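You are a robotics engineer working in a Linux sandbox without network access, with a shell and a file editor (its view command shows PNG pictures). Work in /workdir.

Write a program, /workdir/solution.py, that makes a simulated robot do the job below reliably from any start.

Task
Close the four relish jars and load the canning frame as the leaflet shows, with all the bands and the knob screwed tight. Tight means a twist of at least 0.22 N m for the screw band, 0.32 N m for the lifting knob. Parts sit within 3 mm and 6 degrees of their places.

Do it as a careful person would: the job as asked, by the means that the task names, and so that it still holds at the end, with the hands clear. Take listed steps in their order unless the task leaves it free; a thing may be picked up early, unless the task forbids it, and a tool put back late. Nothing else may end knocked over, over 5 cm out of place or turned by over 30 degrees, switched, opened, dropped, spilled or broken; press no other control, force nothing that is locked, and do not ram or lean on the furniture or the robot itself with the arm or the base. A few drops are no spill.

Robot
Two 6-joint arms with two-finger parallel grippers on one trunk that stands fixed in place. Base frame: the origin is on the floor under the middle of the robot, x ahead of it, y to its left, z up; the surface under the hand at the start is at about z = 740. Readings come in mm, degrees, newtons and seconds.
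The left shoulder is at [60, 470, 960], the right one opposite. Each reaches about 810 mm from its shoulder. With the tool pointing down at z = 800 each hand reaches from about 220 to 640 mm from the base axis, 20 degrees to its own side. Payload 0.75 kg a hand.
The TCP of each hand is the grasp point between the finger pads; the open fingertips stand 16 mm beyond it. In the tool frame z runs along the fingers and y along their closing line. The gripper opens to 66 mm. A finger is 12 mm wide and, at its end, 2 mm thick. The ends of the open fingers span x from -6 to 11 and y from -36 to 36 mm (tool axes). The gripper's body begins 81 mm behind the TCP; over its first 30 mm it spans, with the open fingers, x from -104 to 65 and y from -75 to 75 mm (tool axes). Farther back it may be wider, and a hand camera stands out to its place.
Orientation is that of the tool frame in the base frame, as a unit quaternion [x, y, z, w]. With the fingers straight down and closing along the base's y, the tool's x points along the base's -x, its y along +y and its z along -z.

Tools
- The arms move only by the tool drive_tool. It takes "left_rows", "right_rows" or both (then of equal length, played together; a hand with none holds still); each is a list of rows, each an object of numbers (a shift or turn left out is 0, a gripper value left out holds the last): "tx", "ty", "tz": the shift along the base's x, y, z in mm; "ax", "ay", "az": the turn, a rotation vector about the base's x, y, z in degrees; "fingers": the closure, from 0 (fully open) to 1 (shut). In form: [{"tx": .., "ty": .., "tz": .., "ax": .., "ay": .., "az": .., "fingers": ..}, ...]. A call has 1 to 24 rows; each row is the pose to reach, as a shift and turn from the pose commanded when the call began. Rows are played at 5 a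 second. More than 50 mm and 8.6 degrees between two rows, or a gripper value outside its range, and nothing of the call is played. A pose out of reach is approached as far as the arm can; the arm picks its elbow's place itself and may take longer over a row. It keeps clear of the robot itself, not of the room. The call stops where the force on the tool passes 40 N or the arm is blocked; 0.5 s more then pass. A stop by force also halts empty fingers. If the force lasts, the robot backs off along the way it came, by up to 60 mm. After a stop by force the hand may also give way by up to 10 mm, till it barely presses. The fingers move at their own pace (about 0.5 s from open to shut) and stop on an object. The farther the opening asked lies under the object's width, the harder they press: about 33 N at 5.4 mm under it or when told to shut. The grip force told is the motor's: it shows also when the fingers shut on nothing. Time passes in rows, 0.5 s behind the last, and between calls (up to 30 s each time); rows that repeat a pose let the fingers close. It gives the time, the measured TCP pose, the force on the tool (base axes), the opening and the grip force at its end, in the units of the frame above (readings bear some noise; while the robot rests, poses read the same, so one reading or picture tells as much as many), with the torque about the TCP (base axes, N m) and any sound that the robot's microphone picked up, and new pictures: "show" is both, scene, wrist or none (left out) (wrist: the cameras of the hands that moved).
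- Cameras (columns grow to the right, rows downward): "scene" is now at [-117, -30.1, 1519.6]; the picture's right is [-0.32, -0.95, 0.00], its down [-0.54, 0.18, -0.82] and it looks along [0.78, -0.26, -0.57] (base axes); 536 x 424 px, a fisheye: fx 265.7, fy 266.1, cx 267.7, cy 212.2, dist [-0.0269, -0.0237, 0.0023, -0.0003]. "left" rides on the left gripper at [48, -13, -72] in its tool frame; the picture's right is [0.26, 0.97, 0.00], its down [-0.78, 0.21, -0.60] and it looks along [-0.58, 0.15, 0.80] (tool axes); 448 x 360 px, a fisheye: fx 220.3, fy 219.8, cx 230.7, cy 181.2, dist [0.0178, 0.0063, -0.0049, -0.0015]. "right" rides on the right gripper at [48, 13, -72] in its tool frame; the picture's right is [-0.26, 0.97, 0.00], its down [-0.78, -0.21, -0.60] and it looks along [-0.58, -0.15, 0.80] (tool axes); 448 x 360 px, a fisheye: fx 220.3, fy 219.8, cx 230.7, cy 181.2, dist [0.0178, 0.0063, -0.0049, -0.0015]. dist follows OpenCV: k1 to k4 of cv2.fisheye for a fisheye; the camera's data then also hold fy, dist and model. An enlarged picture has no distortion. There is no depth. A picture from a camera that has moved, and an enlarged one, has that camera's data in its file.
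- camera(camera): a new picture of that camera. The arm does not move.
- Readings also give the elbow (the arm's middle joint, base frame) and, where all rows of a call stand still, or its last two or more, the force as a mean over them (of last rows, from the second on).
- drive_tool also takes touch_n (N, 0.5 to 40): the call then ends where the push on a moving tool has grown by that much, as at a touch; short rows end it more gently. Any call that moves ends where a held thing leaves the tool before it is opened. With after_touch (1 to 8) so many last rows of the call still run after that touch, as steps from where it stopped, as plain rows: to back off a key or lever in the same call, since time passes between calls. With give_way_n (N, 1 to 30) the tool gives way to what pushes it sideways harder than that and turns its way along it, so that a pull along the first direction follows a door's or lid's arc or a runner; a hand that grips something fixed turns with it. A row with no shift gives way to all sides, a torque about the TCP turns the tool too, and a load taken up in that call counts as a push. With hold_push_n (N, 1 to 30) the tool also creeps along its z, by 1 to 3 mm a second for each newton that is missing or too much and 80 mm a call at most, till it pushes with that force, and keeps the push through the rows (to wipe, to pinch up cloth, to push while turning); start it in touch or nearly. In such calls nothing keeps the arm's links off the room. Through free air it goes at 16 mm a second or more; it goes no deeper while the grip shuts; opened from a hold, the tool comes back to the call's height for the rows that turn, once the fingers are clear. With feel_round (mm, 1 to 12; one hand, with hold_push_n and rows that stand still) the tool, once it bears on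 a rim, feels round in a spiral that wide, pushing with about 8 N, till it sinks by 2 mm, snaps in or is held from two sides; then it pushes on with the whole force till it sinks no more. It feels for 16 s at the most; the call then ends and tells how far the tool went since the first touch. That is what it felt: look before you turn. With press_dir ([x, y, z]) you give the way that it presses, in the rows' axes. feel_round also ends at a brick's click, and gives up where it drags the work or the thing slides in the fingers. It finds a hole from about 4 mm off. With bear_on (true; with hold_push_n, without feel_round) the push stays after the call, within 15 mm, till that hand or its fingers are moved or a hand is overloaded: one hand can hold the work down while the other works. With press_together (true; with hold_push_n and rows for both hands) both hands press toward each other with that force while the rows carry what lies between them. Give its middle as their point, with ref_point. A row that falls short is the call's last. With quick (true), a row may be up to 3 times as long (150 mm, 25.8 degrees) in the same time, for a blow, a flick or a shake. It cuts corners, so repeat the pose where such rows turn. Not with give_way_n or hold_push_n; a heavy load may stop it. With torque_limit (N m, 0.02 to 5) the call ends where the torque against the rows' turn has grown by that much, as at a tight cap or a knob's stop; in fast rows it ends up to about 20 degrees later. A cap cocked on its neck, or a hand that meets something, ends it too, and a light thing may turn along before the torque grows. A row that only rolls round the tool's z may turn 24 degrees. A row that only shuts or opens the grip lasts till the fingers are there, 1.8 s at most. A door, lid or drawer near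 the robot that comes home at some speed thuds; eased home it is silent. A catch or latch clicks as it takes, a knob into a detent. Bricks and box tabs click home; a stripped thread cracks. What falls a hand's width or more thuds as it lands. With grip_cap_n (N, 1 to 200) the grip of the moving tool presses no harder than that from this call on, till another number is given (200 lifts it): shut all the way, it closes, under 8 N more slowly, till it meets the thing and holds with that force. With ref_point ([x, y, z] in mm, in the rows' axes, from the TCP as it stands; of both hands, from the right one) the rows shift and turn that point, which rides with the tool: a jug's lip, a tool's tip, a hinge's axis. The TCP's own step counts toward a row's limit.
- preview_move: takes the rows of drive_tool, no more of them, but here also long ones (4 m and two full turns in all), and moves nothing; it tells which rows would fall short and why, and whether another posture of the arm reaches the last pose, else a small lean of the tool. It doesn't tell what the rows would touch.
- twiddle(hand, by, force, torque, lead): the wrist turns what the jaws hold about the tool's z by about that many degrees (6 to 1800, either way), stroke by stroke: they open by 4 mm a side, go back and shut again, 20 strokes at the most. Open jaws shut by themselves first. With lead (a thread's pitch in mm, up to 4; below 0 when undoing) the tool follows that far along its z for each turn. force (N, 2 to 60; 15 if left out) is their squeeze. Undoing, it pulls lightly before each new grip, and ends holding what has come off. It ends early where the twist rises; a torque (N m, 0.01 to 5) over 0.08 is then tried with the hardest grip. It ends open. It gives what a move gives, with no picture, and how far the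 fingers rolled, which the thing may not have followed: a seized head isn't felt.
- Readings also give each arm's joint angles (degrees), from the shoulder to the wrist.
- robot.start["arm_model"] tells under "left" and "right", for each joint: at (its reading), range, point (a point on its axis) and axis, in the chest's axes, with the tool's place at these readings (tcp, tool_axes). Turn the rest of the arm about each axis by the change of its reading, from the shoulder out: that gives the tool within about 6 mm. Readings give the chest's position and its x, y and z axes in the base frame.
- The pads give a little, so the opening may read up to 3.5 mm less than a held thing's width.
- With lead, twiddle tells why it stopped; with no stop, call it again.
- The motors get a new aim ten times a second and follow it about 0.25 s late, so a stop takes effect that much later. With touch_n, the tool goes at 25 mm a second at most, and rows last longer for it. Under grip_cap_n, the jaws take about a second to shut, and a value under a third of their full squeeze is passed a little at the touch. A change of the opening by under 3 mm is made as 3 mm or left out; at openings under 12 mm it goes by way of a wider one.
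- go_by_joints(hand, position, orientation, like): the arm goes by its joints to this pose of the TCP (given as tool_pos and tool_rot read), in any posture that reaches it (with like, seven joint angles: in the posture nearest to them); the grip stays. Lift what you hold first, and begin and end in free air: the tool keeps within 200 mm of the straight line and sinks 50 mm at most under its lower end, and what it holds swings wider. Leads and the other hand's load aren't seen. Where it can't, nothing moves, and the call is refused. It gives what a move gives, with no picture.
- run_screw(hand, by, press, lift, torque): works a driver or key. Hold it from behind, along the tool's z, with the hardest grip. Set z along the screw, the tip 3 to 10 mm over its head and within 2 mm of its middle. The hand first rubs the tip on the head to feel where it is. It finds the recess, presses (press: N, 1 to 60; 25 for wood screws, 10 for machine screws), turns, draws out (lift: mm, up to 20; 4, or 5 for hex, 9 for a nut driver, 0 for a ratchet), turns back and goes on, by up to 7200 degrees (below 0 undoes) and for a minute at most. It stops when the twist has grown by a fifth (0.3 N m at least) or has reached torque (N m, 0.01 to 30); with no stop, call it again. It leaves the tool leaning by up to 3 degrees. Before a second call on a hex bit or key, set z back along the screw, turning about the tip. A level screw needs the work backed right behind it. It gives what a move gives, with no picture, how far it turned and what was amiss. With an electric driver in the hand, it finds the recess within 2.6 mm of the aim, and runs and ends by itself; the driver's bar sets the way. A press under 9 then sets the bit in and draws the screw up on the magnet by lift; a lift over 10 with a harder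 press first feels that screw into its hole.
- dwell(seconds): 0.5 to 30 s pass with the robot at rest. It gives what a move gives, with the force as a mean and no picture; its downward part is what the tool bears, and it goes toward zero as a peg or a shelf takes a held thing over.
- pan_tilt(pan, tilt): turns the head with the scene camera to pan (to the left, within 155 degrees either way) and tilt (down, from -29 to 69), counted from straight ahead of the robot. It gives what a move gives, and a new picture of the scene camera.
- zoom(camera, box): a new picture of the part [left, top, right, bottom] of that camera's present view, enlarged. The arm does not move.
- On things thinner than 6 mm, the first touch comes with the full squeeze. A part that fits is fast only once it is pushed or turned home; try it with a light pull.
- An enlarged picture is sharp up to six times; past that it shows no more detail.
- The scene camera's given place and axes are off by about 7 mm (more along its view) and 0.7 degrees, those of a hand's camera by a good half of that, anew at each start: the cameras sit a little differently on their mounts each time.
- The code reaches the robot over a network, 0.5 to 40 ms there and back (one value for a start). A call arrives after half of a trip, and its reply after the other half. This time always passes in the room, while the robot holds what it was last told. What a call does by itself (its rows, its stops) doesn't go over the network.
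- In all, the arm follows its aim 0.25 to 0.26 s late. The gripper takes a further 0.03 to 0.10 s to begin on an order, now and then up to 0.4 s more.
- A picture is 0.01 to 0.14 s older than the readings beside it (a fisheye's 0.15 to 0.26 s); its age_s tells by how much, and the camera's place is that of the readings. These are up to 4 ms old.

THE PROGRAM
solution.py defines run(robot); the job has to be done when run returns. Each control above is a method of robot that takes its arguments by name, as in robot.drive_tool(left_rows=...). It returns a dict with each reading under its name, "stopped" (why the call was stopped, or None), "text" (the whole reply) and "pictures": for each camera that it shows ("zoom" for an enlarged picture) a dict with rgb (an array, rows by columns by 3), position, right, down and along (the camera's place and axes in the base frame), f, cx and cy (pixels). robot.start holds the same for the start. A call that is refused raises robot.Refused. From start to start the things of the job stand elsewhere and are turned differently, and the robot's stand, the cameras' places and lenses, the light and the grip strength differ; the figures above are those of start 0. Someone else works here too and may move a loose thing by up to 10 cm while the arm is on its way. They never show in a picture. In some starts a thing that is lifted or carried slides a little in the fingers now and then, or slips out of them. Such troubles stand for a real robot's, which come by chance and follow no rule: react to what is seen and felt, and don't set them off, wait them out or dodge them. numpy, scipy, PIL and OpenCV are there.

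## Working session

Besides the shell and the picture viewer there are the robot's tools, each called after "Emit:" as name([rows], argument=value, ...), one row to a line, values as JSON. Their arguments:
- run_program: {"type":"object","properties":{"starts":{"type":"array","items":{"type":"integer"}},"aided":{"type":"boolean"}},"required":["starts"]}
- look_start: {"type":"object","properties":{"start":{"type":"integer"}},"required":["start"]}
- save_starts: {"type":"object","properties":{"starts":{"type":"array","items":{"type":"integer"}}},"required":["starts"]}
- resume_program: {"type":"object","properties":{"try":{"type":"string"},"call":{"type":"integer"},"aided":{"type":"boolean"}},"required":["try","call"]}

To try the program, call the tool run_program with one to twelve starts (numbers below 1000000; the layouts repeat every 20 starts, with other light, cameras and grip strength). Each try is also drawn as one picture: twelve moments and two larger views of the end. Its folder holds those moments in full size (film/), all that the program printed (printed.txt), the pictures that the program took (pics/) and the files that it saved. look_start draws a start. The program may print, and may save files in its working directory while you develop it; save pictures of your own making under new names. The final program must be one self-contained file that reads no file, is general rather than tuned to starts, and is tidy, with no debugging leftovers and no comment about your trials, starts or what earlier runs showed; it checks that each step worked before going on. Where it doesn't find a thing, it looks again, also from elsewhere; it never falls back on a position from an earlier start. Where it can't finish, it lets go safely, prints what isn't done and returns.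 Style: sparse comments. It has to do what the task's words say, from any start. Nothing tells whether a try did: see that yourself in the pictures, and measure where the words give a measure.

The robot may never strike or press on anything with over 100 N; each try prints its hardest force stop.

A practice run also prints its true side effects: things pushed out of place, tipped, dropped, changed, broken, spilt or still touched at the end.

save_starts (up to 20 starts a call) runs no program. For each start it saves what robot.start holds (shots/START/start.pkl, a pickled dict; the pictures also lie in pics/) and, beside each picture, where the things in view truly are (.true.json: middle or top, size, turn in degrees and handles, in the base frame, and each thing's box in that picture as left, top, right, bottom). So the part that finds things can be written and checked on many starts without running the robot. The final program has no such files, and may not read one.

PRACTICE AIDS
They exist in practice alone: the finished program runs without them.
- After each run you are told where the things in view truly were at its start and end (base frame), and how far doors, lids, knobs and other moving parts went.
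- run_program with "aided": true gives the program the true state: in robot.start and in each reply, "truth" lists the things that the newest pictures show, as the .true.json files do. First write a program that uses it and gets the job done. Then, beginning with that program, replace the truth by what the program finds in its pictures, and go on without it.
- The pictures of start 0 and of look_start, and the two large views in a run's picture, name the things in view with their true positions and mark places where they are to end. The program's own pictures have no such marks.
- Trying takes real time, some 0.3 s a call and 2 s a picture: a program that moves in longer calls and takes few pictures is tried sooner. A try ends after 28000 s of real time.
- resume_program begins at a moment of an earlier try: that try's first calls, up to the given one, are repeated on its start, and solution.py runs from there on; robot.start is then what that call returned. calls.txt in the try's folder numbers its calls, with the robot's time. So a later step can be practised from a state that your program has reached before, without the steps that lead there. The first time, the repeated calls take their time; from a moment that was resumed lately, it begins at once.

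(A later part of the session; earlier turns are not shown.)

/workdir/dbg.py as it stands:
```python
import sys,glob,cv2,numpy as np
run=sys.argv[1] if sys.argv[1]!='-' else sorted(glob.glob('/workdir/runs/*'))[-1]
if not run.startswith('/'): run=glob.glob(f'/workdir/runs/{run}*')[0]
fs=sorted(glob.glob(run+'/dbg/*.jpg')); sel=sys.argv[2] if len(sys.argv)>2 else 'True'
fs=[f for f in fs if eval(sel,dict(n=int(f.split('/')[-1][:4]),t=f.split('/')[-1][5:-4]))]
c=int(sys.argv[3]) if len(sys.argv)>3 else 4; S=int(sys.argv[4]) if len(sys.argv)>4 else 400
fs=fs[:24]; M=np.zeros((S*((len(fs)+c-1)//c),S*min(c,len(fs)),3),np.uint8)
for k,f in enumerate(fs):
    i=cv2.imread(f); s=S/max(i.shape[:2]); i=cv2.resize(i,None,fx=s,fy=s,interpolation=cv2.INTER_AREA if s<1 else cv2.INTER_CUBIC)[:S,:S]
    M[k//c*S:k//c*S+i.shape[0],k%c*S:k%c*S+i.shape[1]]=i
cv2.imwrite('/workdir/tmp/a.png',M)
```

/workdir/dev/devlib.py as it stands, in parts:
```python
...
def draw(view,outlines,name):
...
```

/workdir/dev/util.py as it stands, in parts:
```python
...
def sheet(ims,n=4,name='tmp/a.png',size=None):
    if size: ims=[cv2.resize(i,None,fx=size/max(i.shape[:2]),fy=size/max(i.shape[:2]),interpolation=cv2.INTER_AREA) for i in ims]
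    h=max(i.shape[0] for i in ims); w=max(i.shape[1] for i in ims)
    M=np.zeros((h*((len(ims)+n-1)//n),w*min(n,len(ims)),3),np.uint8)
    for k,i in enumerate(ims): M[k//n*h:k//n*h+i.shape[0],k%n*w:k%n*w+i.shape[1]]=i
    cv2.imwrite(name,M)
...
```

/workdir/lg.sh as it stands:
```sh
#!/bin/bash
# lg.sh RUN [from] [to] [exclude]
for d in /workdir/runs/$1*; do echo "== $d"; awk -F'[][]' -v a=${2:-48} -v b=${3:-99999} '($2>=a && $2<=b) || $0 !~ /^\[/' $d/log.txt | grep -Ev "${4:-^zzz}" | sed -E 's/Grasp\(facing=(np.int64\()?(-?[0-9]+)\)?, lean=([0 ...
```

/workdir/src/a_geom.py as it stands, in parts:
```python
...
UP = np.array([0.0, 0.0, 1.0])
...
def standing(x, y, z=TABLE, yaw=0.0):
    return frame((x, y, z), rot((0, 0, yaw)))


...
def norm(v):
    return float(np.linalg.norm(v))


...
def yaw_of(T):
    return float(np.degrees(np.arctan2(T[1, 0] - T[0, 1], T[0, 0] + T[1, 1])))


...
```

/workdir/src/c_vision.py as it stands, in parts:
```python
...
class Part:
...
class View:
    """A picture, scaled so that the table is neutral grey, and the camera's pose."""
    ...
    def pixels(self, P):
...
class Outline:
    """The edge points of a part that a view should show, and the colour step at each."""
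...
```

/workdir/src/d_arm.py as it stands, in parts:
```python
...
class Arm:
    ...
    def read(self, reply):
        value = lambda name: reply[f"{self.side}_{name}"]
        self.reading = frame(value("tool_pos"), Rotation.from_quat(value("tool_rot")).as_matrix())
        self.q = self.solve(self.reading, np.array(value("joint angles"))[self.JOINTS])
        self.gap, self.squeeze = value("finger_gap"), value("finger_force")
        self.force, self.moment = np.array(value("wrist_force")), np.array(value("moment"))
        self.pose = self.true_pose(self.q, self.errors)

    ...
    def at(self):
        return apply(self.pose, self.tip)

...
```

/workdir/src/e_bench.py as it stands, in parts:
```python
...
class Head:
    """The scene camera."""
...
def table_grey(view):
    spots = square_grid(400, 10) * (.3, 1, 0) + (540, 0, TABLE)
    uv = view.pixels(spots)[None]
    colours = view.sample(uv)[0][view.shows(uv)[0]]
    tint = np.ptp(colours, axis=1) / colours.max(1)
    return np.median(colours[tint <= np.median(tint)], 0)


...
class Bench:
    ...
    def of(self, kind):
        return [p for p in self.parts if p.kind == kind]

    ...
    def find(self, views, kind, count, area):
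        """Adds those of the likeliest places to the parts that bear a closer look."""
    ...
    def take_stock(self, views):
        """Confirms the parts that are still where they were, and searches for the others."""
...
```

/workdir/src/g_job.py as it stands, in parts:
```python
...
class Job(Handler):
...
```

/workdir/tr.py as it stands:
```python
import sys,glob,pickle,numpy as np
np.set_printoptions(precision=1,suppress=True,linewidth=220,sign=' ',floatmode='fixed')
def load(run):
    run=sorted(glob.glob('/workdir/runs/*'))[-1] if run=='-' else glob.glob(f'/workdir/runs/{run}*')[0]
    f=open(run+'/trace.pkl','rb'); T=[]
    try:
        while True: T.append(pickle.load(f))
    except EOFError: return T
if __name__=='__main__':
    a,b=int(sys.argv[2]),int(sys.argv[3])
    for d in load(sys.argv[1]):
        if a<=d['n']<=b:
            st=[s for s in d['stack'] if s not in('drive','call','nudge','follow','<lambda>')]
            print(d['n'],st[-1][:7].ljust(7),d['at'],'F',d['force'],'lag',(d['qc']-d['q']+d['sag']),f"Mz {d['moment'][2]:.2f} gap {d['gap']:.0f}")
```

```bash
cd /workdir; X='dragged|LEAF|JUDGE'; ./lg.sh 063_start0 0 60 "$X" | head -60; ./lg.sh 063_start1/ 50 260 "$X" | head -90; ls runs | tail -14
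```

```text
== /workdir/runs/063_start0
[7] stock [0, 4, 4, 1, 4, 0, 4, 1]
[24] fingers [-2.2 3. -3.2] [0.75, 0.83, 0.82]
[24] align right 0.97 [5.7 0.4 7.4 2.3 -0.8 -0.2]
[24] align right 0.96 [-0.8 2.5 -1. -0.2 0.1 -0.1]
[24] align right 0.98 [8.9 -3.7 1. 0.7 0.5 -0.4]
[24] align right 0.97 [3.3 6.7 -1.5 -1.2 0.5 0.3]
[24] align right 0.96 [0.6 -6.6 -0.2 0.9 -0.1 -0.2]
[24] align right 0.97 [1.7 -1.8 1.9 0.4 -0.2 0.3]
[42] fingers [0.3 -0.3 -3.7] [0.48, 0.72, 0.83]
[42] align left 0.66 [5.1 4.2 -1.4 0.1 -0.4 1.3]
[42] align left 0.96 [-1.7 9.6 10.1 -2.6 0.9 0.3]
[42] align left 0.86 [9. 11.8 -1.3 -1.3 -0.5 0.4]
[42] align left 0.98 [-9. 2.4 1.9 -1.7 -0.4 0.3]
[42] align left 0.9 [7.9 14. 0.4 -2.2 1.1 -0.1]
[42] align left 0.91 [4.9 -0.5 3.8 0.4 0.4 -0.4]
[42] calibrated [0.9 1.3 0.7 0.2 0.2 0.2]
[45] STOP stopped in row 2 (left hand): the force on the tool passed its limit at 40 N (the readings are from after the stop); the commanded pose is now the md one None
[45] TEXT clock: 108.8
left_tool_pos: [486.2, 290.6, 784.8]
left_tool_rot: [0.211, 0.977, 0.017, 0.009]
left_wrist_force: [-1.9, 0.4, 4.5]
left_moment: [-0.13, -0.09, 0.03]
left_finger_gap: 20.6
left_finger_for
[45] Traceback (most recent call last):
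 File "solution.py", line 2016, in run
 job.begin()
 ~~~~~~~~~^^
 File "solution.py", line 1904, in begin
 self.feel_table(arm)
 ~~~~~~~~~~~~~~~^^^^^
 File "solution.py", line 1297, in feel_table
 self.travel(arm, up(T, 18), 20)
 ~~~~~~~~~~~^^^^^^^^^^^^^^^^^^^^
 File "solution.py", line 1261, in travel
 self.use(arm)
 ~~~~~~~~^^^^^
 File "solution.py", line 977, in use
 self.park(self.right if arm is self.left else self.left)
 ~~~~~~~~~^^^^^^^^^^^^^^^^^^^^^^^^^^^^^^^^^^^^^^^^^^^^^^^
 File "solution.py", line 1286, in park
 self.retire(arm)
 ~~~~~~~~~~~^^^^^
 File "solution.py", line 1282, in retire
 self.travel(arm, self.ready(arm))
 ~~~~~~~~~~~^^^^^^^^^^^^^^^^^^^^^^
 File "solution.py", line 1278, in travel
 arm.follow(way, fingers=None if opening is None else 1 - opening / 66)
 ~~~~~~~~~~^^^^^^^^^^^^^^^^^^^^^^^^^^^^^^^^^^^^^^^^^^^^^^^^^^^^^^^^^^^^
 File "solution.py", line 730, in follow
 return self.drive(commands + commands[-1:] * rest, **options)
 ~~~~~~~~~~^^^^^^^^^^^^^^^^^^^^^^^^^^^^^^^^^^^^^^^^^^^^
 File "solution.py", line 2002, in drive
 try: return _drive(s,*a,**k)
 ~~~~~~^^^^^^^^^^
 File "solution.py", line 719, in drive
 raise Trouble(reply["stopped"] or "a pose is out of reach")
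<run_path>.Trouble: stopped in row 2 (left hand): the force on the tool passed its limit at 40 N (the readings are from after the stop); the commanded pose is now the md one

== /workdir/runs/063_start1/calls.txt
== /workdir/runs/063_start1/ck
== /workdir/runs/063_start1/dbg
== /workdir/runs/063_start1/film
== /workdir/runs/063_start1/film.png
== /workdir/runs/063_start1/log.txt
== /workdir/runs/063_start1/pics
== /workdir/runs/063_start1/printed.txt
== /workdir/runs/063_start1/solution.py
== /workdir/runs/063_start1/trace.pkl
061_start2
062_start2
063_start0
063_start1
063_start10
063_start11
063_start14
063_start15
063_start18
063_start19
063_start3
063_start5
063_start7
063_start8awk: fatal: cannot open file `/workdir/runs/063_start1/calls.txt/log.txt' for reading: Not a directory
awk: fatal: cannot open file `/workdir/runs/063_start1/ck/log.txt' for reading: No such file or directory
awk: fatal: cannot open file `/workdir/runs/063_start1/dbg/log.txt' for reading: No such file or directory
awk: fatal: cannot open file `/workdir/runs/063_start1/film/log.txt' for reading: No such file or directory
awk: fatal: cannot open file `/workdir/runs/063_start1/film.png/log.txt' for reading: Not a directory
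awk: fatal: cannot open file `/workdir/runs/063_start1/log.txt/log.txt' for reading: Not a directory
awk: fatal: cannot open file `/workdir/runs/063_start1/pics/log.txt' for reading: No such file or directory
awk: fatal: cannot open file `/workdir/runs/063_start1/printed.txt/log.txt' for reading: Not a directory
awk: fatal: cannot open file `/workdir/runs/063_start1/solution.py/log.txt' for reading: Not a directory
awk: fatal: cannot open file `/workdir/runs/063_start1/trace.pkl/log.txt' for reading: Not a directory
```

```bash
cd /workdir; sed -i 's#for d in /workdir/runs/$1\*; do#for d in $( [ -d /workdir/runs/$1 ] \&\& echo /workdir/runs/$1 || echo /workdir/runs/$1* ); do#' lg.sh; sed -i "s#glob.glob(f'/workdir/runs/{run}\*')\[0\]#sorted(glob.glob(f'/workdir/runs/{run}*'))[0]#" tr.py dbg.py; ls runs/063_start0/pics | head -12; python - <<'E'
import cv2,glob,numpy as np
fs=sorted(glob.glob('/workdir/runs/063_start0/pics/*.png'))
fs=[f for f in fs if 'zoom' in f][:4]
print(fs)
im=[cv2.imread(f) for f in fs]; print([i.shape for i in im])
cv2.imwrite('/workdir/tmp/a.png',np.vstack([np.hstack(im[:2]),np.hstack(im[2:])]))
E
```

```text
000_left.json
000_left.png
000_right.json
000_right.png
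000_scene.json
000_scene.png
004_scene.json
004_scene.png
005_zoom.json
005_zoom.png
006_zoom.json
006_zoom.png
['/workdir/runs/063_start0/pics/005_zoom.png', '/workdir/runs/063_start0/pics/006_zoom.png', '/workdir/runs/063_start0/pics/007_zoom.png', '/workdir/runs/063_start0/pics/008_zoom.png']
[(536, 536, 3), (536, 536, 3), (536, 536, 3), (536, 536, 3)]
```

View /workdir/tmp/a.png

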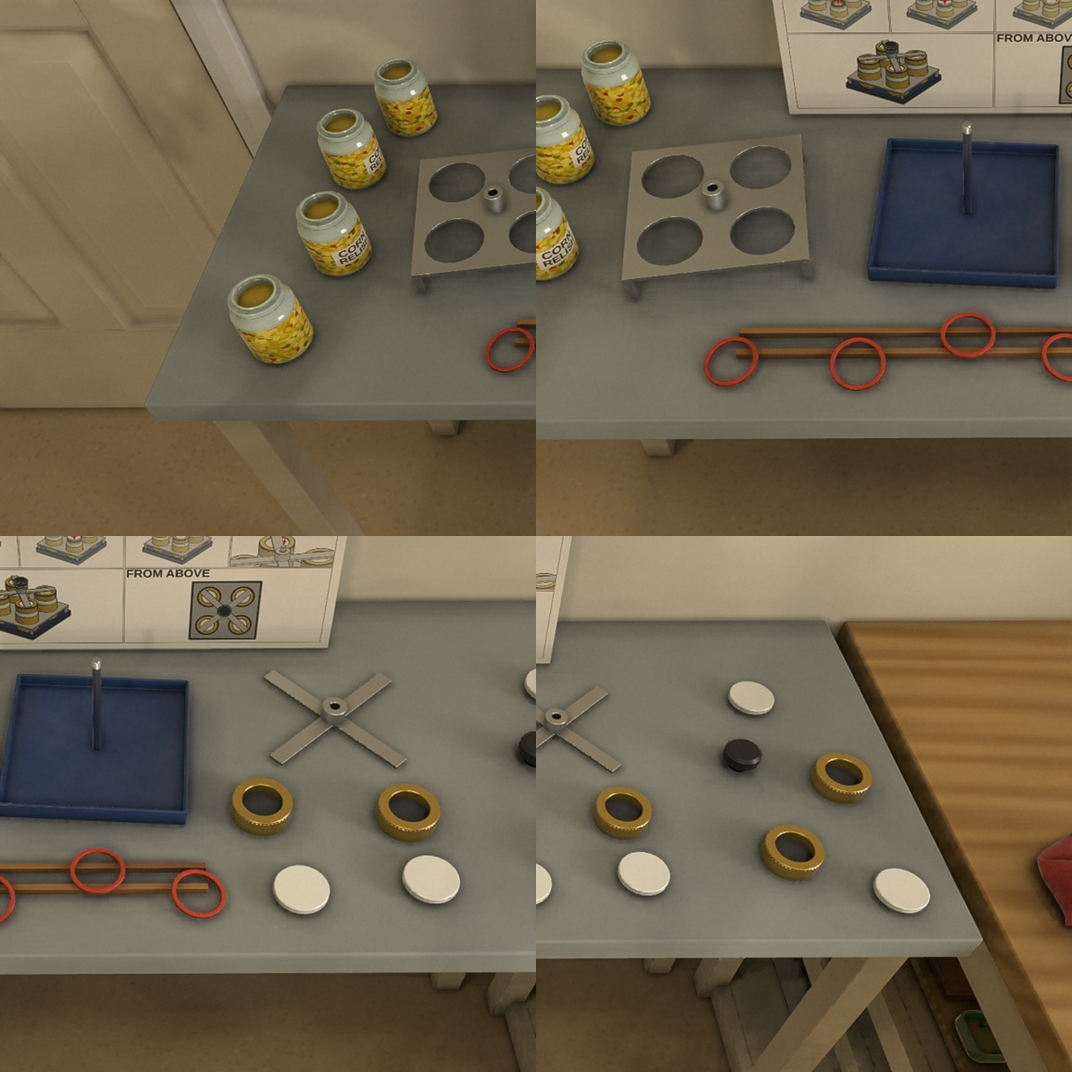

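```bash
cd /workdir; cat dev/util.py; cat dev/t_find.py; cat runs/063_start0/pics/006_zoom.json; ls runs | tr '\n' ' '; du -sh runs; df -h /workdir | tail -1
```

```text
import pickle,sys,os,time
np.set_printoptions(precision=2,suppress=True,linewidth=200)
def draw(view,outlines,sc=1,text=''):
    im=np.clip(view.rgb*110,0,255).astype(np.uint8)[...,::-1].copy()
    im[view.clear==0]=im[view.clear==0]//2+np.uint8([40,0,40])
    im=cv2.resize(im,None,fx=sc,fy=sc,interpolation=cv2.INTER_CUBIC)
    for o in outlines:
        if not len(o): continue
        P,uv,n,g=o.project(); _,_,off,cl=o.measure(4)
        for p,f,c in zip(uv,off,cl):
            col=(0,255,0) if abs(f)<1.5 and c>.3 else (255,0,255)
            cv2.circle(im,(int(((p[0]+.5)*sc-.5)*16),int(((p[1]+.5)*sc-.5)*16)),14,col,-1,cv2.LINE_AA,4)
    cv2.putText(im,text,(4,14),0,.5,(0,255,255),1)
    return im
def sheet(ims,n=4,name='tmp/a.png',size=None):
    if size: ims=[cv2.resize(i,None,fx=size/max(i.shape[:2]),fy=size/max(i.shape[:2]),interpolation=cv2.INTER_AREA) for i in ims]
    h=max(i.shape[0] for i in ims); w=max(i.shape[1] for i in ims)
    M=np.zeros((h*((len(ims)+n-1)//n),w*min(n,len(ims)),3),np.uint8)
    for k,i in enumerate(ims): M[k//n*h:k//n*h+i.shape[0],k%n*w:k%n*w+i.shape[1]]=i
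    cv2.imwrite(name,M)
KIND={'canning frame base':'base','jar spacer plate':'plate','corn relish jar':'jar','sealing ring':'ring','jar lid':'lid','hold-down cross':'cross','screw band':'band','lifting knob':'knob'}
def truth_parts(T):
    out=[]
    for t in T:
        k=KIND[t['name']]; c=t['centre']
        z=c[2]-t['size'][2]/2
        if abs(z-740)<1: z=740
        p=Part(k,standing(c[0],c[1],z,t['yaw']+(45 if k=='cross' else 0))); p.tilt=t['tilt']; out.append(p)
    return out
def topview(j,title='',S=.42):
    W,H=int(1250*S),int(620*S); im=np.full((H,W,3),255,np.uint8)
    px=lambda p:(int((690-p[1])*S),int((850-p[0])*S))
    lo,hi=j.top; cv2.rectangle(im,px(lo),px(hi),(150,150,150),1)
    for r,c in((475,(0,200,0)),(584,(0,0,255)),(722,(200,200,255))): cv2.circle(im,px((60,470)),int(r*S),c,1)
    for r,c in((584,(0,0,255)),(722,(200,200,255))): cv2.circle(im,px((60,-470)),int(r*S),c,1)
    col=dict(base=(200,80,0),plate=(120,120,120),jar=(0,190,220),ring=(0,0,220),lid=(200,200,0),band=(0,120,170),cross=(60,60,60),knob=(0,0,0),rails=(0,90,140))
    for p in j.parts:
        B=BULKS[p.kind]
        for t in B.tubes: cv2.circle(im,px(p.at),int(t[1]*S),col[p.kind],1,cv2.LINE_AA)
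        for a,b in B.boxes:
            cv2.polylines(im,[np.int32([px(q) for q in apply(p.pose,[(a[0],a[1],0),(a[0],b[1],0),(b[0],b[1],0),(b[0],a[1],0)])])],True,col[p.kind],1,cv2.LINE_AA)
    cv2.putText(im,title,(4,H-6),0,.5,(0,0,0),1)
    return im
exec(open('dev/tiles.py').read())
COUNTS={"rails":1,"base":1,"jar":4,"band":4,"lid":4,"knob":1,"ring":4,"plate":1,"cross":1}
ims=[]
for s in map(int,sys.argv[1:]):
    W,V,T=views(s); parts=[]; t0=time.time()
    area=np.array([(230,-650),(800,700)])
    for kind,n in COUNTS.items():
        C=[]; t1=time.time()
        for pose in likely_places(V,kind,area,n+4):
            p=Part(kind,pose); O,_=fit(V,{p:resting(p,10)},parts); C.append((agreement(O,p),p))
        C.sort(key=lambda c:-c[0]); got=[]
        for a,p in C:
            if len(got)<n and all(norm((p.at-q.at)[:2])>30 for q in parts if q.kind!='rails'): got.append(a); parts.append(p); p.a=a
        print(s,kind,np.array(got),np.array([a for a,p in C if all(norm((p.at-q.at)[:2])>30 for q in parts if q.kind!='rails')]),round(time.time()-t1,1),end=' | ')
        if kind=='rails': area=parts[0].at[:2]+TOP; print(parts[0].at,yaw_of(parts[0].pose),end='')
        print([ (round(min(norm((p.at-t.at)[:2]) for p in parts if p.kind==kind),1)) for t in T if t.kind==kind], [(round(tilt_of(min((p for p in parts if p.kind==kind),key=lambda p:norm(p.at-t.at)).pose)),t.tilt) for t in T if t.kind==kind=='ring'])
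{"position": [-124.6, -0.1, 1496.1], "right": [-0.001, -1.0, 0.0], "down": [-0.7643, 0.0008, -0.6448], "along": [0.6448, -0.0007, -0.7643], "f": 1066.0, "cx": 438.2, "cy": 277.8, "age_s": 0.182}002_start1 003_start1 004_start1 005_start1 006_start1 007_start1 008_start11 008_start17 008_start2 008_start5 008_start7 008_start8 009_start2 010_start2 011_start2 012_start2 013_start2 014_start2 015_start2 016_start2 017_start2 018_start2 019_start2 020_start2 021_start2 022_start2 023_start2 024_start2 025_start2 026_start2 027_start2 028_start2 029_start2 030_start2 031_start2 032_start2 033_start2 034_start2 035_start2 036_start2 037_start2 038_start2 039_start2 040_start2 041_start2 041_start7 042_start2 043_start2 044_start2 045_start2 046_start11 046_start2 046_start7 047_start2 048_start2 049_start2 050_start2 051_start2 052_start2 053_start2 054_start2 055_start2 056_start2 057_start2 058_start2 059_start2 060_start2 061_start2 062_start2 063_start0 063_start1 063_start10 063_start11 063_start14 063_start15 063_start18 063_start19 063_start3 063_start5 063_start7 063_start8 567M	runs
/dev/vda        252G  2.0G   80G   3% /
```

```bash
cd /workdir; cat > dev/t_stock.py <<'E'
import glob,json,sys,time,os
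for f in sorted(glob.glob('src/[a-g]_*.py')): exec(open(f).read())
exec(open('dev/util.py').read())
from PIL import Image
LOG=[]
def note(tag,*a):
    if tag=='measure': LOG.append((a[0].kind,a[0].at.copy(),round(yaw_of(a[0].pose),1),round(a[-1],2),a[2]))
def pic(f):
    d=json.load(open(f[:-4]+'.json')); d['rgb']=np.array(Image.open(f).convert('RGB')); return d
def load(run):
    fs=sorted(glob.glob(run+'/pics/*.png')); sc=[f for f in fs if 'scene' in f][1]; zs=[f for f in fs if 'zoom' in f][:4]
    j=Job.__new__(Job); j.parts=[]; j.head=Head(None); j.arms=(); j.head.lens=View(pic(sc)); j.head.grey=table_grey(j.head.lens); V=[]
    for f in zs:
        v=View(pic(f),j.head.grey); v.owner,v.q,v.mount=j.head,None,v.pose; V.append(v)
    return j,V
if __name__=='__main__':
  for run in sys.argv[1:]:
    j,V=load(run); LOG.clear(); t=time.time(); j.take_stock(V)
    out=[]
    for k in ['rails']+list(j.COUNTS):
        got=[l[3] for l in LOG if l[0]==k and any(norm(l[1]-p.at)<3 for p in j.of(k))]; no=[l[3] for l in LOG if l[0]==k and not any(norm(l[1]-p.at)<3 for p in j.of(k))]
        out.append(f"{k}{'!!!!' if len(j.of(k))<j.COUNTS.get(k,1) else ''} {min(got or [0])}"+(f"/{max(no)}" if no else ''))
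    print(run[5:],j.head.grey.round(),f'{time.time()-t:.0f}s',' '.join(out),flush=True)
E
export OMP_NUM_THREADS=1 OPENBLAS_NUM_THREADS=1; python dev/t_stock.py runs/063_start{0,1,10,11,14,15} & python dev/t_stock.py runs/063_start{18,19,3,5,7,8}; wait
```

```text
063_start0 [93. 90. 78.] 38s rails 0.82 base!!!! 0/0.4 jar 0.85 band 0.97 knob 0.81 ring 1.0 plate!!!! 0/0.5 lid 0.87 cross 0.82
063_start18 [80. 77. 71.] 39s rails 0.84 base!!!! 0/0.45 jar 0.7 band 0.88 knob 1.0 ring 1.0 plate 0.79 lid 0.9 cross 0.67/0.42
063_start1 [101.  99.  90.] 39s rails 0.82 base 0.67 jar 0.84 band 0.95 knob 1.0 ring 1.0 plate 0.98 lid 0.9 cross 0.73/0.38
063_start19 [90. 90. 81.] 38s rails 0.83 base!!!! 0/0.51 jar 0.89 band 0.96 knob 0.98 ring 0.99 plate 0.84 lid 0.87 cross 0.83
063_start10 [106. 104.  97.] 37s rails 0.78 base 0.57 jar 0.72 band 0.93 knob 1.0 ring 0.99 plate 0.95 lid 0.9 cross 0.7/0.34
063_start3 [112. 107.  98.] 38s rails 0.71 base 0.61 jar 0.59 band 0.92 knob 0.99 ring 1.0 plate 0.68 lid 0.9 cross 0.68/0.5
063_start11 [78. 75. 67.] 38s rails 0.86 base 0.59 jar 0.69 band 0.91 knob 1.0 ring 1.0 plate 0.84 lid 0.87 cross 0.82
063_start5 [102.  95.  88.] 38s rails 0.85 base 0.7 jar 0.92 band 0.97 knob 0.98 ring 0.99 plate 0.86 lid 0.88 cross!!!! 0/0.45
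063_start14 [78. 78. 70.] 37s rails 0.85 base 0.76 jar 0.87 band 0.92 knob 0.99 ring 1.0 plate 0.99 lid 0.85 cross!!!! 0/0.39
063_start7 [152. 143. 127.] 36s rails 0.89 base 0.7 jar 0.79 band 0.97 knob 0.93 ring 1.0/0.0 plate 0.93 lid 0.82 cross 0.73
063_start15 [95. 96. 93.] 37s rails 0.8 base!!!! 0/0.54 jar 0.91 band 0.95 knob 0.99 ring 1.0 plate 0.82 lid 0.97 cross 0.78/0.44
063_start8 [74. 79. 74.] 38s rails 0.85 base 0.61 jar 0.84 band 0.94 knob 0.99 ring 1.0 plate 0.99 lid 0.87 cross!!!! 0/0.41
```

```bash
cd /workdir; cat > dev/t_one.py <<'E'
exec(open('dev/t_stock.py').read().split("if __name__")[0])
kind=sys.argv[1]; ims=[]
for run in sys.argv[2:]:
    j,V=load('runs/'+run); j.find(V,'rails',1,np.array([(250,-150),(560,350)])); LOG.clear()
    j.find(V,kind,1,j.top)
    print(run,[(l[1].round(),l[2],l[3]) for l in LOG])
    l=max(LOG,key=lambda l:l[3]); p=Part(kind,standing(*l[1],l[2]))
    v=min(V,key=lambda v:norm(v.pixels(p.at)/v.size-.5)); im=draw(v,[Outline(v,p)],3,run); c=(v.pixels(p.at+20*UP)*3).astype(int)
    im=cv2.copyMakeBorder(im,400,400,400,400,0)[c[1]+400-300:c[1]+400+300,c[0]+400-350:c[0]+400+350]; ims.append(im)
sheet(ims,2)
E
python dev/t_one.py base 063_start{0,18,19,14}
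```

```text
063_start0 [(array([590.,   6., 740.]), -1.8, 0.4), (array([ 515., -512.,  740.]), 0.3, 0.3), (array([640.,   6., 740.]), 0.5, 0.3), (array([ 642., -512.,  740.]), -0.4, 0.24), (array([ 584., -513.,  740.]), 0.5, 0.25), (array([ 490., -513.,  740.]), -0.9, 0.24), (array([ 677., -513.,  740.]), -0.2, 0.23)]
063_start18 [(array([564., -28., 740.]), 2.5, 0.45), (array([505., -25., 740.]), -1.6, 0.21), (array([608., -30., 740.]), -0.3, 0.33), (array([738., 190., 740.]), 30.0, 0.3), (array([535., 354., 740.]), 24.5, 0.35), (array([682., 178., 740.]), -1.1, 0.3), (array([773., 197., 740.]), -28.1, 0.35)]
063_start19 [(array([524.,  21., 740.]), -4.6, 0.51), (array([558.,  18., 740.]), -4.6, 0.36), (array([586.,  21., 740.]), -0.4, 0.26), (array([550., 417., 740.]), -5.6, 0.29), (array([682., 224., 740.]), 11.7, 0.36), (array([629., 411., 740.]), 20.8, 0.23), (array([463.,  26., 740.]), -4.8, 0.29)]
063_start14 [(array([475., -87., 740.]), 0.4, 0.76)]
```

View /workdir/tmp/a.png

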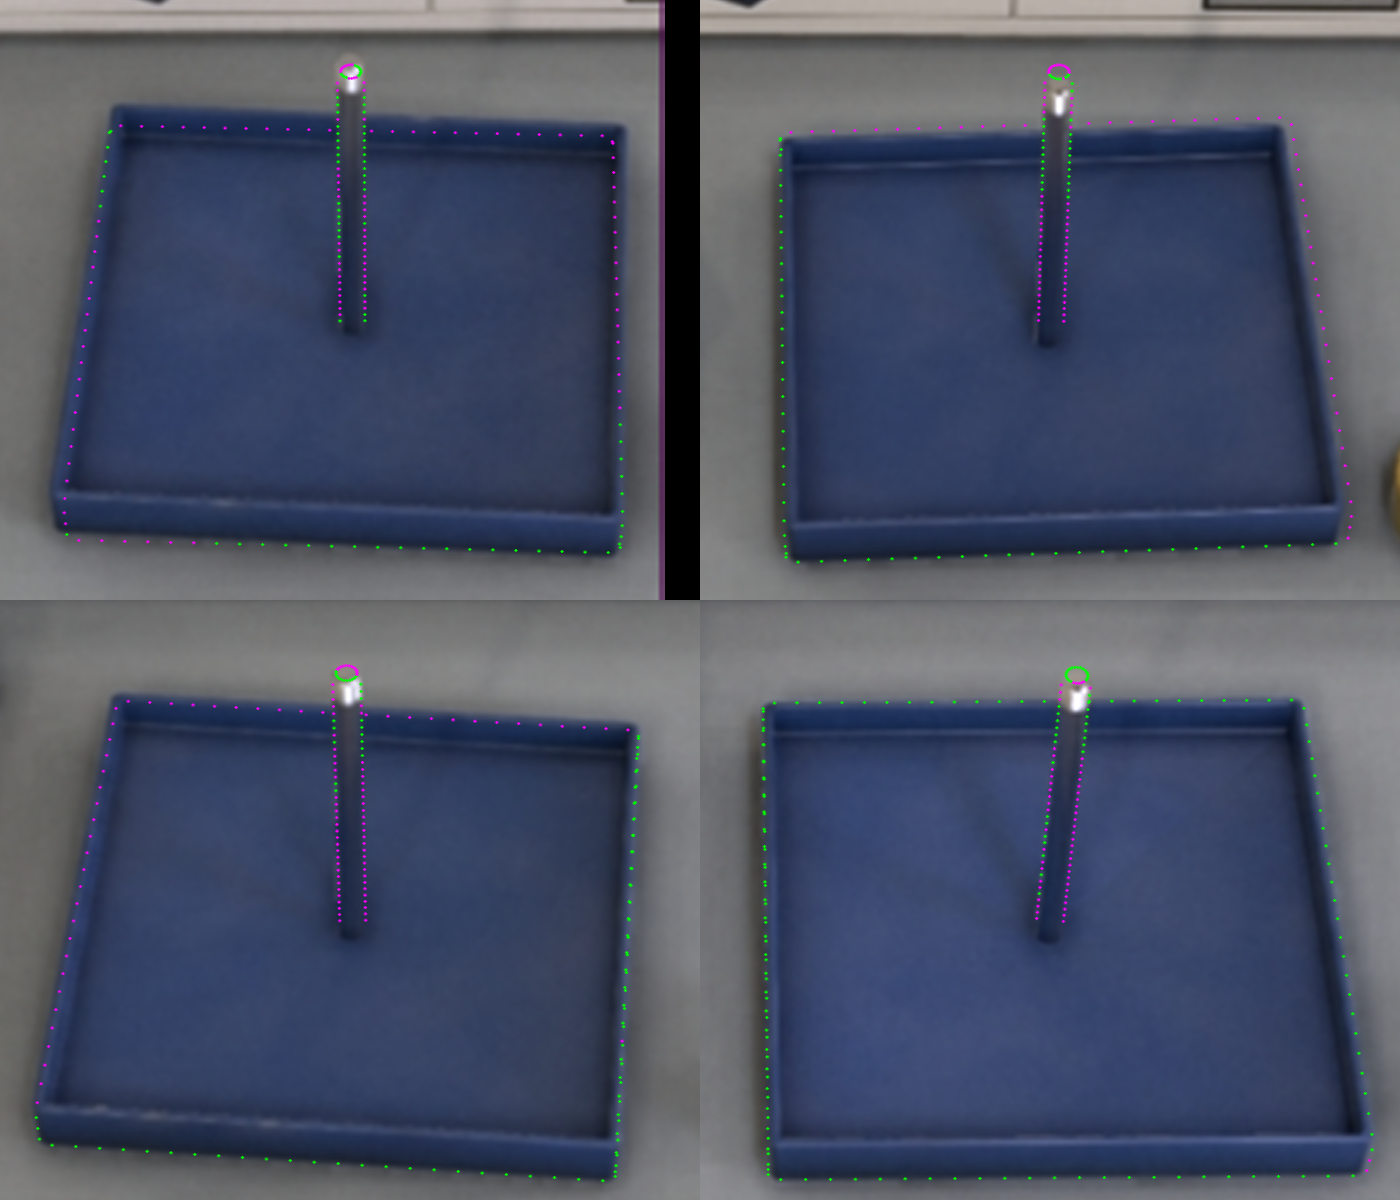

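```bash
cd /workdir; python - <<'E'
import glob,json,collections
for n in range(20):
    S={}
    for f in glob.glob(f'shots/{n}/pics/*.true.json'):
        d=json.load(open(f)); d=d if isinstance(d,list) else d.get('things',d)
        for t in d: S[t['name']]=t['size']
    print(n,{k.split()[-1]:v for k,v in sorted(S.items())})
E
```

```text
0 {'base': [170.0, 170.0, 118.0], 'jar': [56.0, 56.0, 75.0], 'cross': [129.0, 129.0, 18.0], 'lid': [47.0, 47.0, 12.0], 'plate': [162.0, 162.0, 50.0], 'band': [54.0, 54.0, 19.0], 'ring': [47.0, 47.0, 4.0]}
1 {'base': [170.0, 170.0, 118.0], 'jar': [56.0, 56.0, 75.0], 'cross': [129.0, 129.0, 18.0], 'lid': [47.0, 47.0, 12.0], 'plate': [162.0, 162.0, 50.0], 'band': [54.0, 54.0, 19.0], 'ring': [47.0, 47.0, 4.0]}
2 {'base': [170.0, 170.0, 118.0], 'jar': [56.0, 56.0, 75.0], 'cross': [129.0, 129.0, 18.0], 'lid': [47.0, 47.0, 12.0], 'plate': [162.0, 162.0, 50.0], 'band': [54.0, 54.0, 19.0], 'ring': [47.0, 47.0, 4.0]}
3 {'base': [170.0, 170.0, 118.0], 'jar': [56.0, 56.0, 75.0], 'cross': [129.0, 129.0, 18.0], 'lid': [47.0, 47.0, 12.0], 'plate': [162.0, 162.0, 50.0], 'band': [54.0, 54.0, 19.0], 'ring': [47.0, 47.0, 4.0]}
4 {'base': [170.0, 170.0, 118.0], 'jar': [56.0, 56.0, 75.0], 'cross': [129.0, 129.0, 18.0], 'lid': [47.0, 47.0, 12.0], 'plate': [162.0, 162.0, 50.0], 'band': [54.0, 54.0, 19.0], 'ring': [47.0, 47.0, 4.0]}
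5 {'base': [170.0, 170.0, 118.0], 'jar': [56.0, 56.0, 75.0], 'cross': [129.0, 129.0, 18.0], 'lid': [47.0, 47.0, 12.0], 'plate': [162.0, 162.0, 50.0], 'band': [54.0, 54.0, 19.0], 'ring': [47.0, 47.0, 4.0]}
6 {'base': [170.0, 170.0, 118.0], 'jar': [56.0, 56.0, 75.0], 'cross': [129.0, 129.0, 18.0], 'lid': [47.0, 47.0, 12.0], 'plate': [162.0, 162.0, 50.0], 'band': [54.0, 54.0, 19.0], 'ring': [47.0, 47.0, 4.0]}
7 {'base': [170.0, 170.0, 118.0], 'jar': [56.0, 56.0, 75.0], 'cross': [129.0, 129.0, 18.0], 'lid': [47.0, 47.0, 12.0], 'plate': [162.0, 162.0, 50.0], 'band': [54.0, 54.0, 19.0], 'ring': [47.0, 47.0, 4.0]}
8 {'base': [170.0, 170.0, 118.0], 'jar': [56.0, 56.0, 75.0], 'cross': [129.0, 129.0, 18.0], 'lid': [47.0, 47.0, 12.0], 'plate': [162.0, 162.0, 50.0], 'band': [54.0, 54.0, 19.0], 'ring': [47.0, 47.0, 4.0]}
9 {'base': [170.0, 170.0, 118.0], 'jar': [56.0, 56.0, 75.0], 'cross': [129.0, 129.0, 18.0], 'lid': [47.0, 47.0, 12.0], 'plate': [162.0, 162.0, 50.0], 'band': [54.0, 54.0, 19.0], 'ring': [47.0, 47.0, 4.0]}
10 {'base': [170.0, 170.0, 118.0], 'jar': [56.0, 56.0, 75.0], 'cross': [129.0, 129.0, 18.0], 'lid': [47.0, 47.0, 12.0], 'plate': [162.0, 162.0, 50.0], 'band': [54.0, 54.0, 19.0], 'ring': [47.0, 47.0, 4.0]}
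11 {'base': [170.0, 170.0, 118.0], 'jar': [56.0, 56.0, 75.0], 'cross': [129.0, 129.0, 18.0], 'lid': [47.0, 47.0, 12.0], 'plate': [162.0, 162.0, 50.0], 'band': [54.0, 54.0, 19.0], 'ring': [47.0, 47.0, 4.0]}
12 {'base': [170.0, 170.0, 118.0], 'jar': [56.0, 56.0, 75.0], 'cross': [129.0, 129.0, 18.0], 'lid': [47.0, 47.0, 12.0], 'plate': [162.0, 162.0, 50.0], 'band': [54.0, 54.0, 19.0], 'ring': [47.0, 47.0, 4.0]}
13 {'base': [170.0, 170.0, 118.0], 'jar': [56.0, 56.0, 75.0], 'cross': [129.0, 129.0, 18.0], 'lid': [47.0, 47.0, 12.0], 'plate': [162.0, 162.0, 50.0], 'band': [54.0, 54.0, 19.0], 'ring': [47.0, 47.0, 4.0]}
14 {'base': [170.0, 170.0, 118.0], 'jar': [56.0, 56.0, 75.0], 'cross': [129.0, 129.0, 18.0], 'lid': [47.0, 47.0, 12.0], 'plate': [162.0, 162.0, 50.0], 'band': [54.0, 54.0, 19.0], 'ring': [47.0, 47.0, 4.0]}
15 {'base': [170.0, 170.0, 118.0], 'jar': [56.0, 56.0, 75.0], 'cross': [129.0, 129.0, 18.0], 'lid': [47.0, 47.0, 12.0], 'plate': [162.0, 162.0, 50.0], 'band': [54.0, 54.0, 19.0], 'ring': [47.0, 47.0, 4.0]}
16 {'base': [170.0, 170.0, 118.0], 'jar': [56.0, 56.0, 75.0], 'cross': [129.0, 129.0, 18.0], 'lid': [47.0, 47.0, 12.0], 'plate': [162.0, 162.0, 50.0], 'band': [54.0, 54.0, 19.0], 'ring': [47.0, 47.0, 4.0]}
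17 {'base': [170.0, 170.0, 118.0], 'jar': [56.0, 56.0, 75.0], 'cross': [129.0, 129.0, 18.0], 'lid': [47.0, 47.0, 12.0], 'plate': [162.0, 162.0, 50.0], 'band': [54.0, 54.0, 19.0], 'ring': [47.0, 47.0, 4.0]}
18 {'base': [170.0, 170.0, 118.0], 'jar': [56.0, 56.0, 75.0], 'cross': [129.0, 129.0, 18.0], 'lid': [47.0, 47.0, 12.0], 'plate': [162.0, 162.0, 50.0], 'band': [54.0, 54.0, 19.0], 'ring': [47.0, 47.0, 4.0]}
19 {'base': [170.0, 170.0, 118.0], 'jar': [56.0, 56.0, 75.0], 'cross': [129.0, 129.0, 18.0], 'lid': [47.0, 47.0, 12.0], 'plate': [162.0, 162.0, 50.0], 'band': [54.0, 54.0, 19.0], 'ring': [47.0, 47.0, 4.0]}
```

```bash
cd /workdir; python dev/t_one.py cross 063_start{5,14,8,3} | cut -c1-400; for n in 5 14 8 3; do grep -E "stock|^\[[0-9]+\] cross" runs/063_start$n/log.txt | head -3; done
```

```text
063_start5 [(array([749., 242., 740.]), 33.4, 0.36), (array([731., 210., 740.]), -6.6, 0.37), (array([759., 271., 740.]), -27.2, 0.39), (array([778., 212., 740.]), -44.2, 0.36), (array([772., 188., 740.]), 32.5, 0.3), (array([710., 241., 740.]), -21.8, 0.41), (array([707., 284., 740.]), -45.5, 0.32)]
063_start14 [(array([631.,  22., 740.]), -3.1, 0.34), (array([702.,  20., 740.]), 41.1, 0.38), (array([ 664., -198.,  740.]), 31.1, 0.35), (array([651.,  54., 740.]), -28.5, 0.39), (array([ 685., -208.,  740.]), -48.1, 0.33), (array([ 396., -166.,  740.]), -0.0, 0.34), (array([ 692., -184.,  740.]), 41.7, 0.38)]
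063_start8 [(array([ 778., -168.,  740.]), -32.6, 0.38), (array([753.,  83., 740.]), -20.5, 0.37), (array([740.,  29., 740.]), -0.6, 0.33), (array([748.,  58., 740.]), -40.9, 0.36), (array([ 742., -138.,  740.]), 1.1, 0.36), (array([ 798., -176.,  740.]), -44.7, 0.41), (array([796.,  63., 740.]), 37.2, 0.4)]
063_start3 [(array([710., 128., 740.]), 0.4, 0.46), (array([729., 159., 740.]), -19.5, 0.34), (array([786., 135., 740.]), -44.3, 0.4), (array([710., -55., 740.]), -1.3, 0.46), (array([722.,  99., 740.]), -17.3, 0.33), (array([ 610., -132.,  740.]), -43.0, 0.68)]
[7] stock [1, 4, 4, 1, 4, 1, 4, 0]
[60] stock [1, 4, 4, 1, 4, 1, 4, 0]
[169] stock [1, 4, 4, 1, 4, 1, 4, 0]
[7] stock [1, 4, 4, 1, 4, 1, 4, 0]
[52] stock [1, 4, 4, 1, 4, 1, 4, 1]
[52] cross [ 535.1 -292.5  740. ] err [ 5.1 -4.5  0. ] tilt 0/0 yaw -0.0
[7] stock [1, 4, 4, 1, 4, 1, 4, 0]
[60] stock [1, 4, 4, 1, 4, 1, 4, 0]
[111] stock [1, 4, 4, 1, 4, 1, 4, 0]
[7] stock [1, 4, 4, 1, 4, 1, 4, 1]
[59] stock [1, 4, 4, 1, 4, 1, 4, 1]
[59] cross [ 625.4 -139.4  740. ] err [4.4 4.6 0. ] tilt 0/0 yaw 0.7
```

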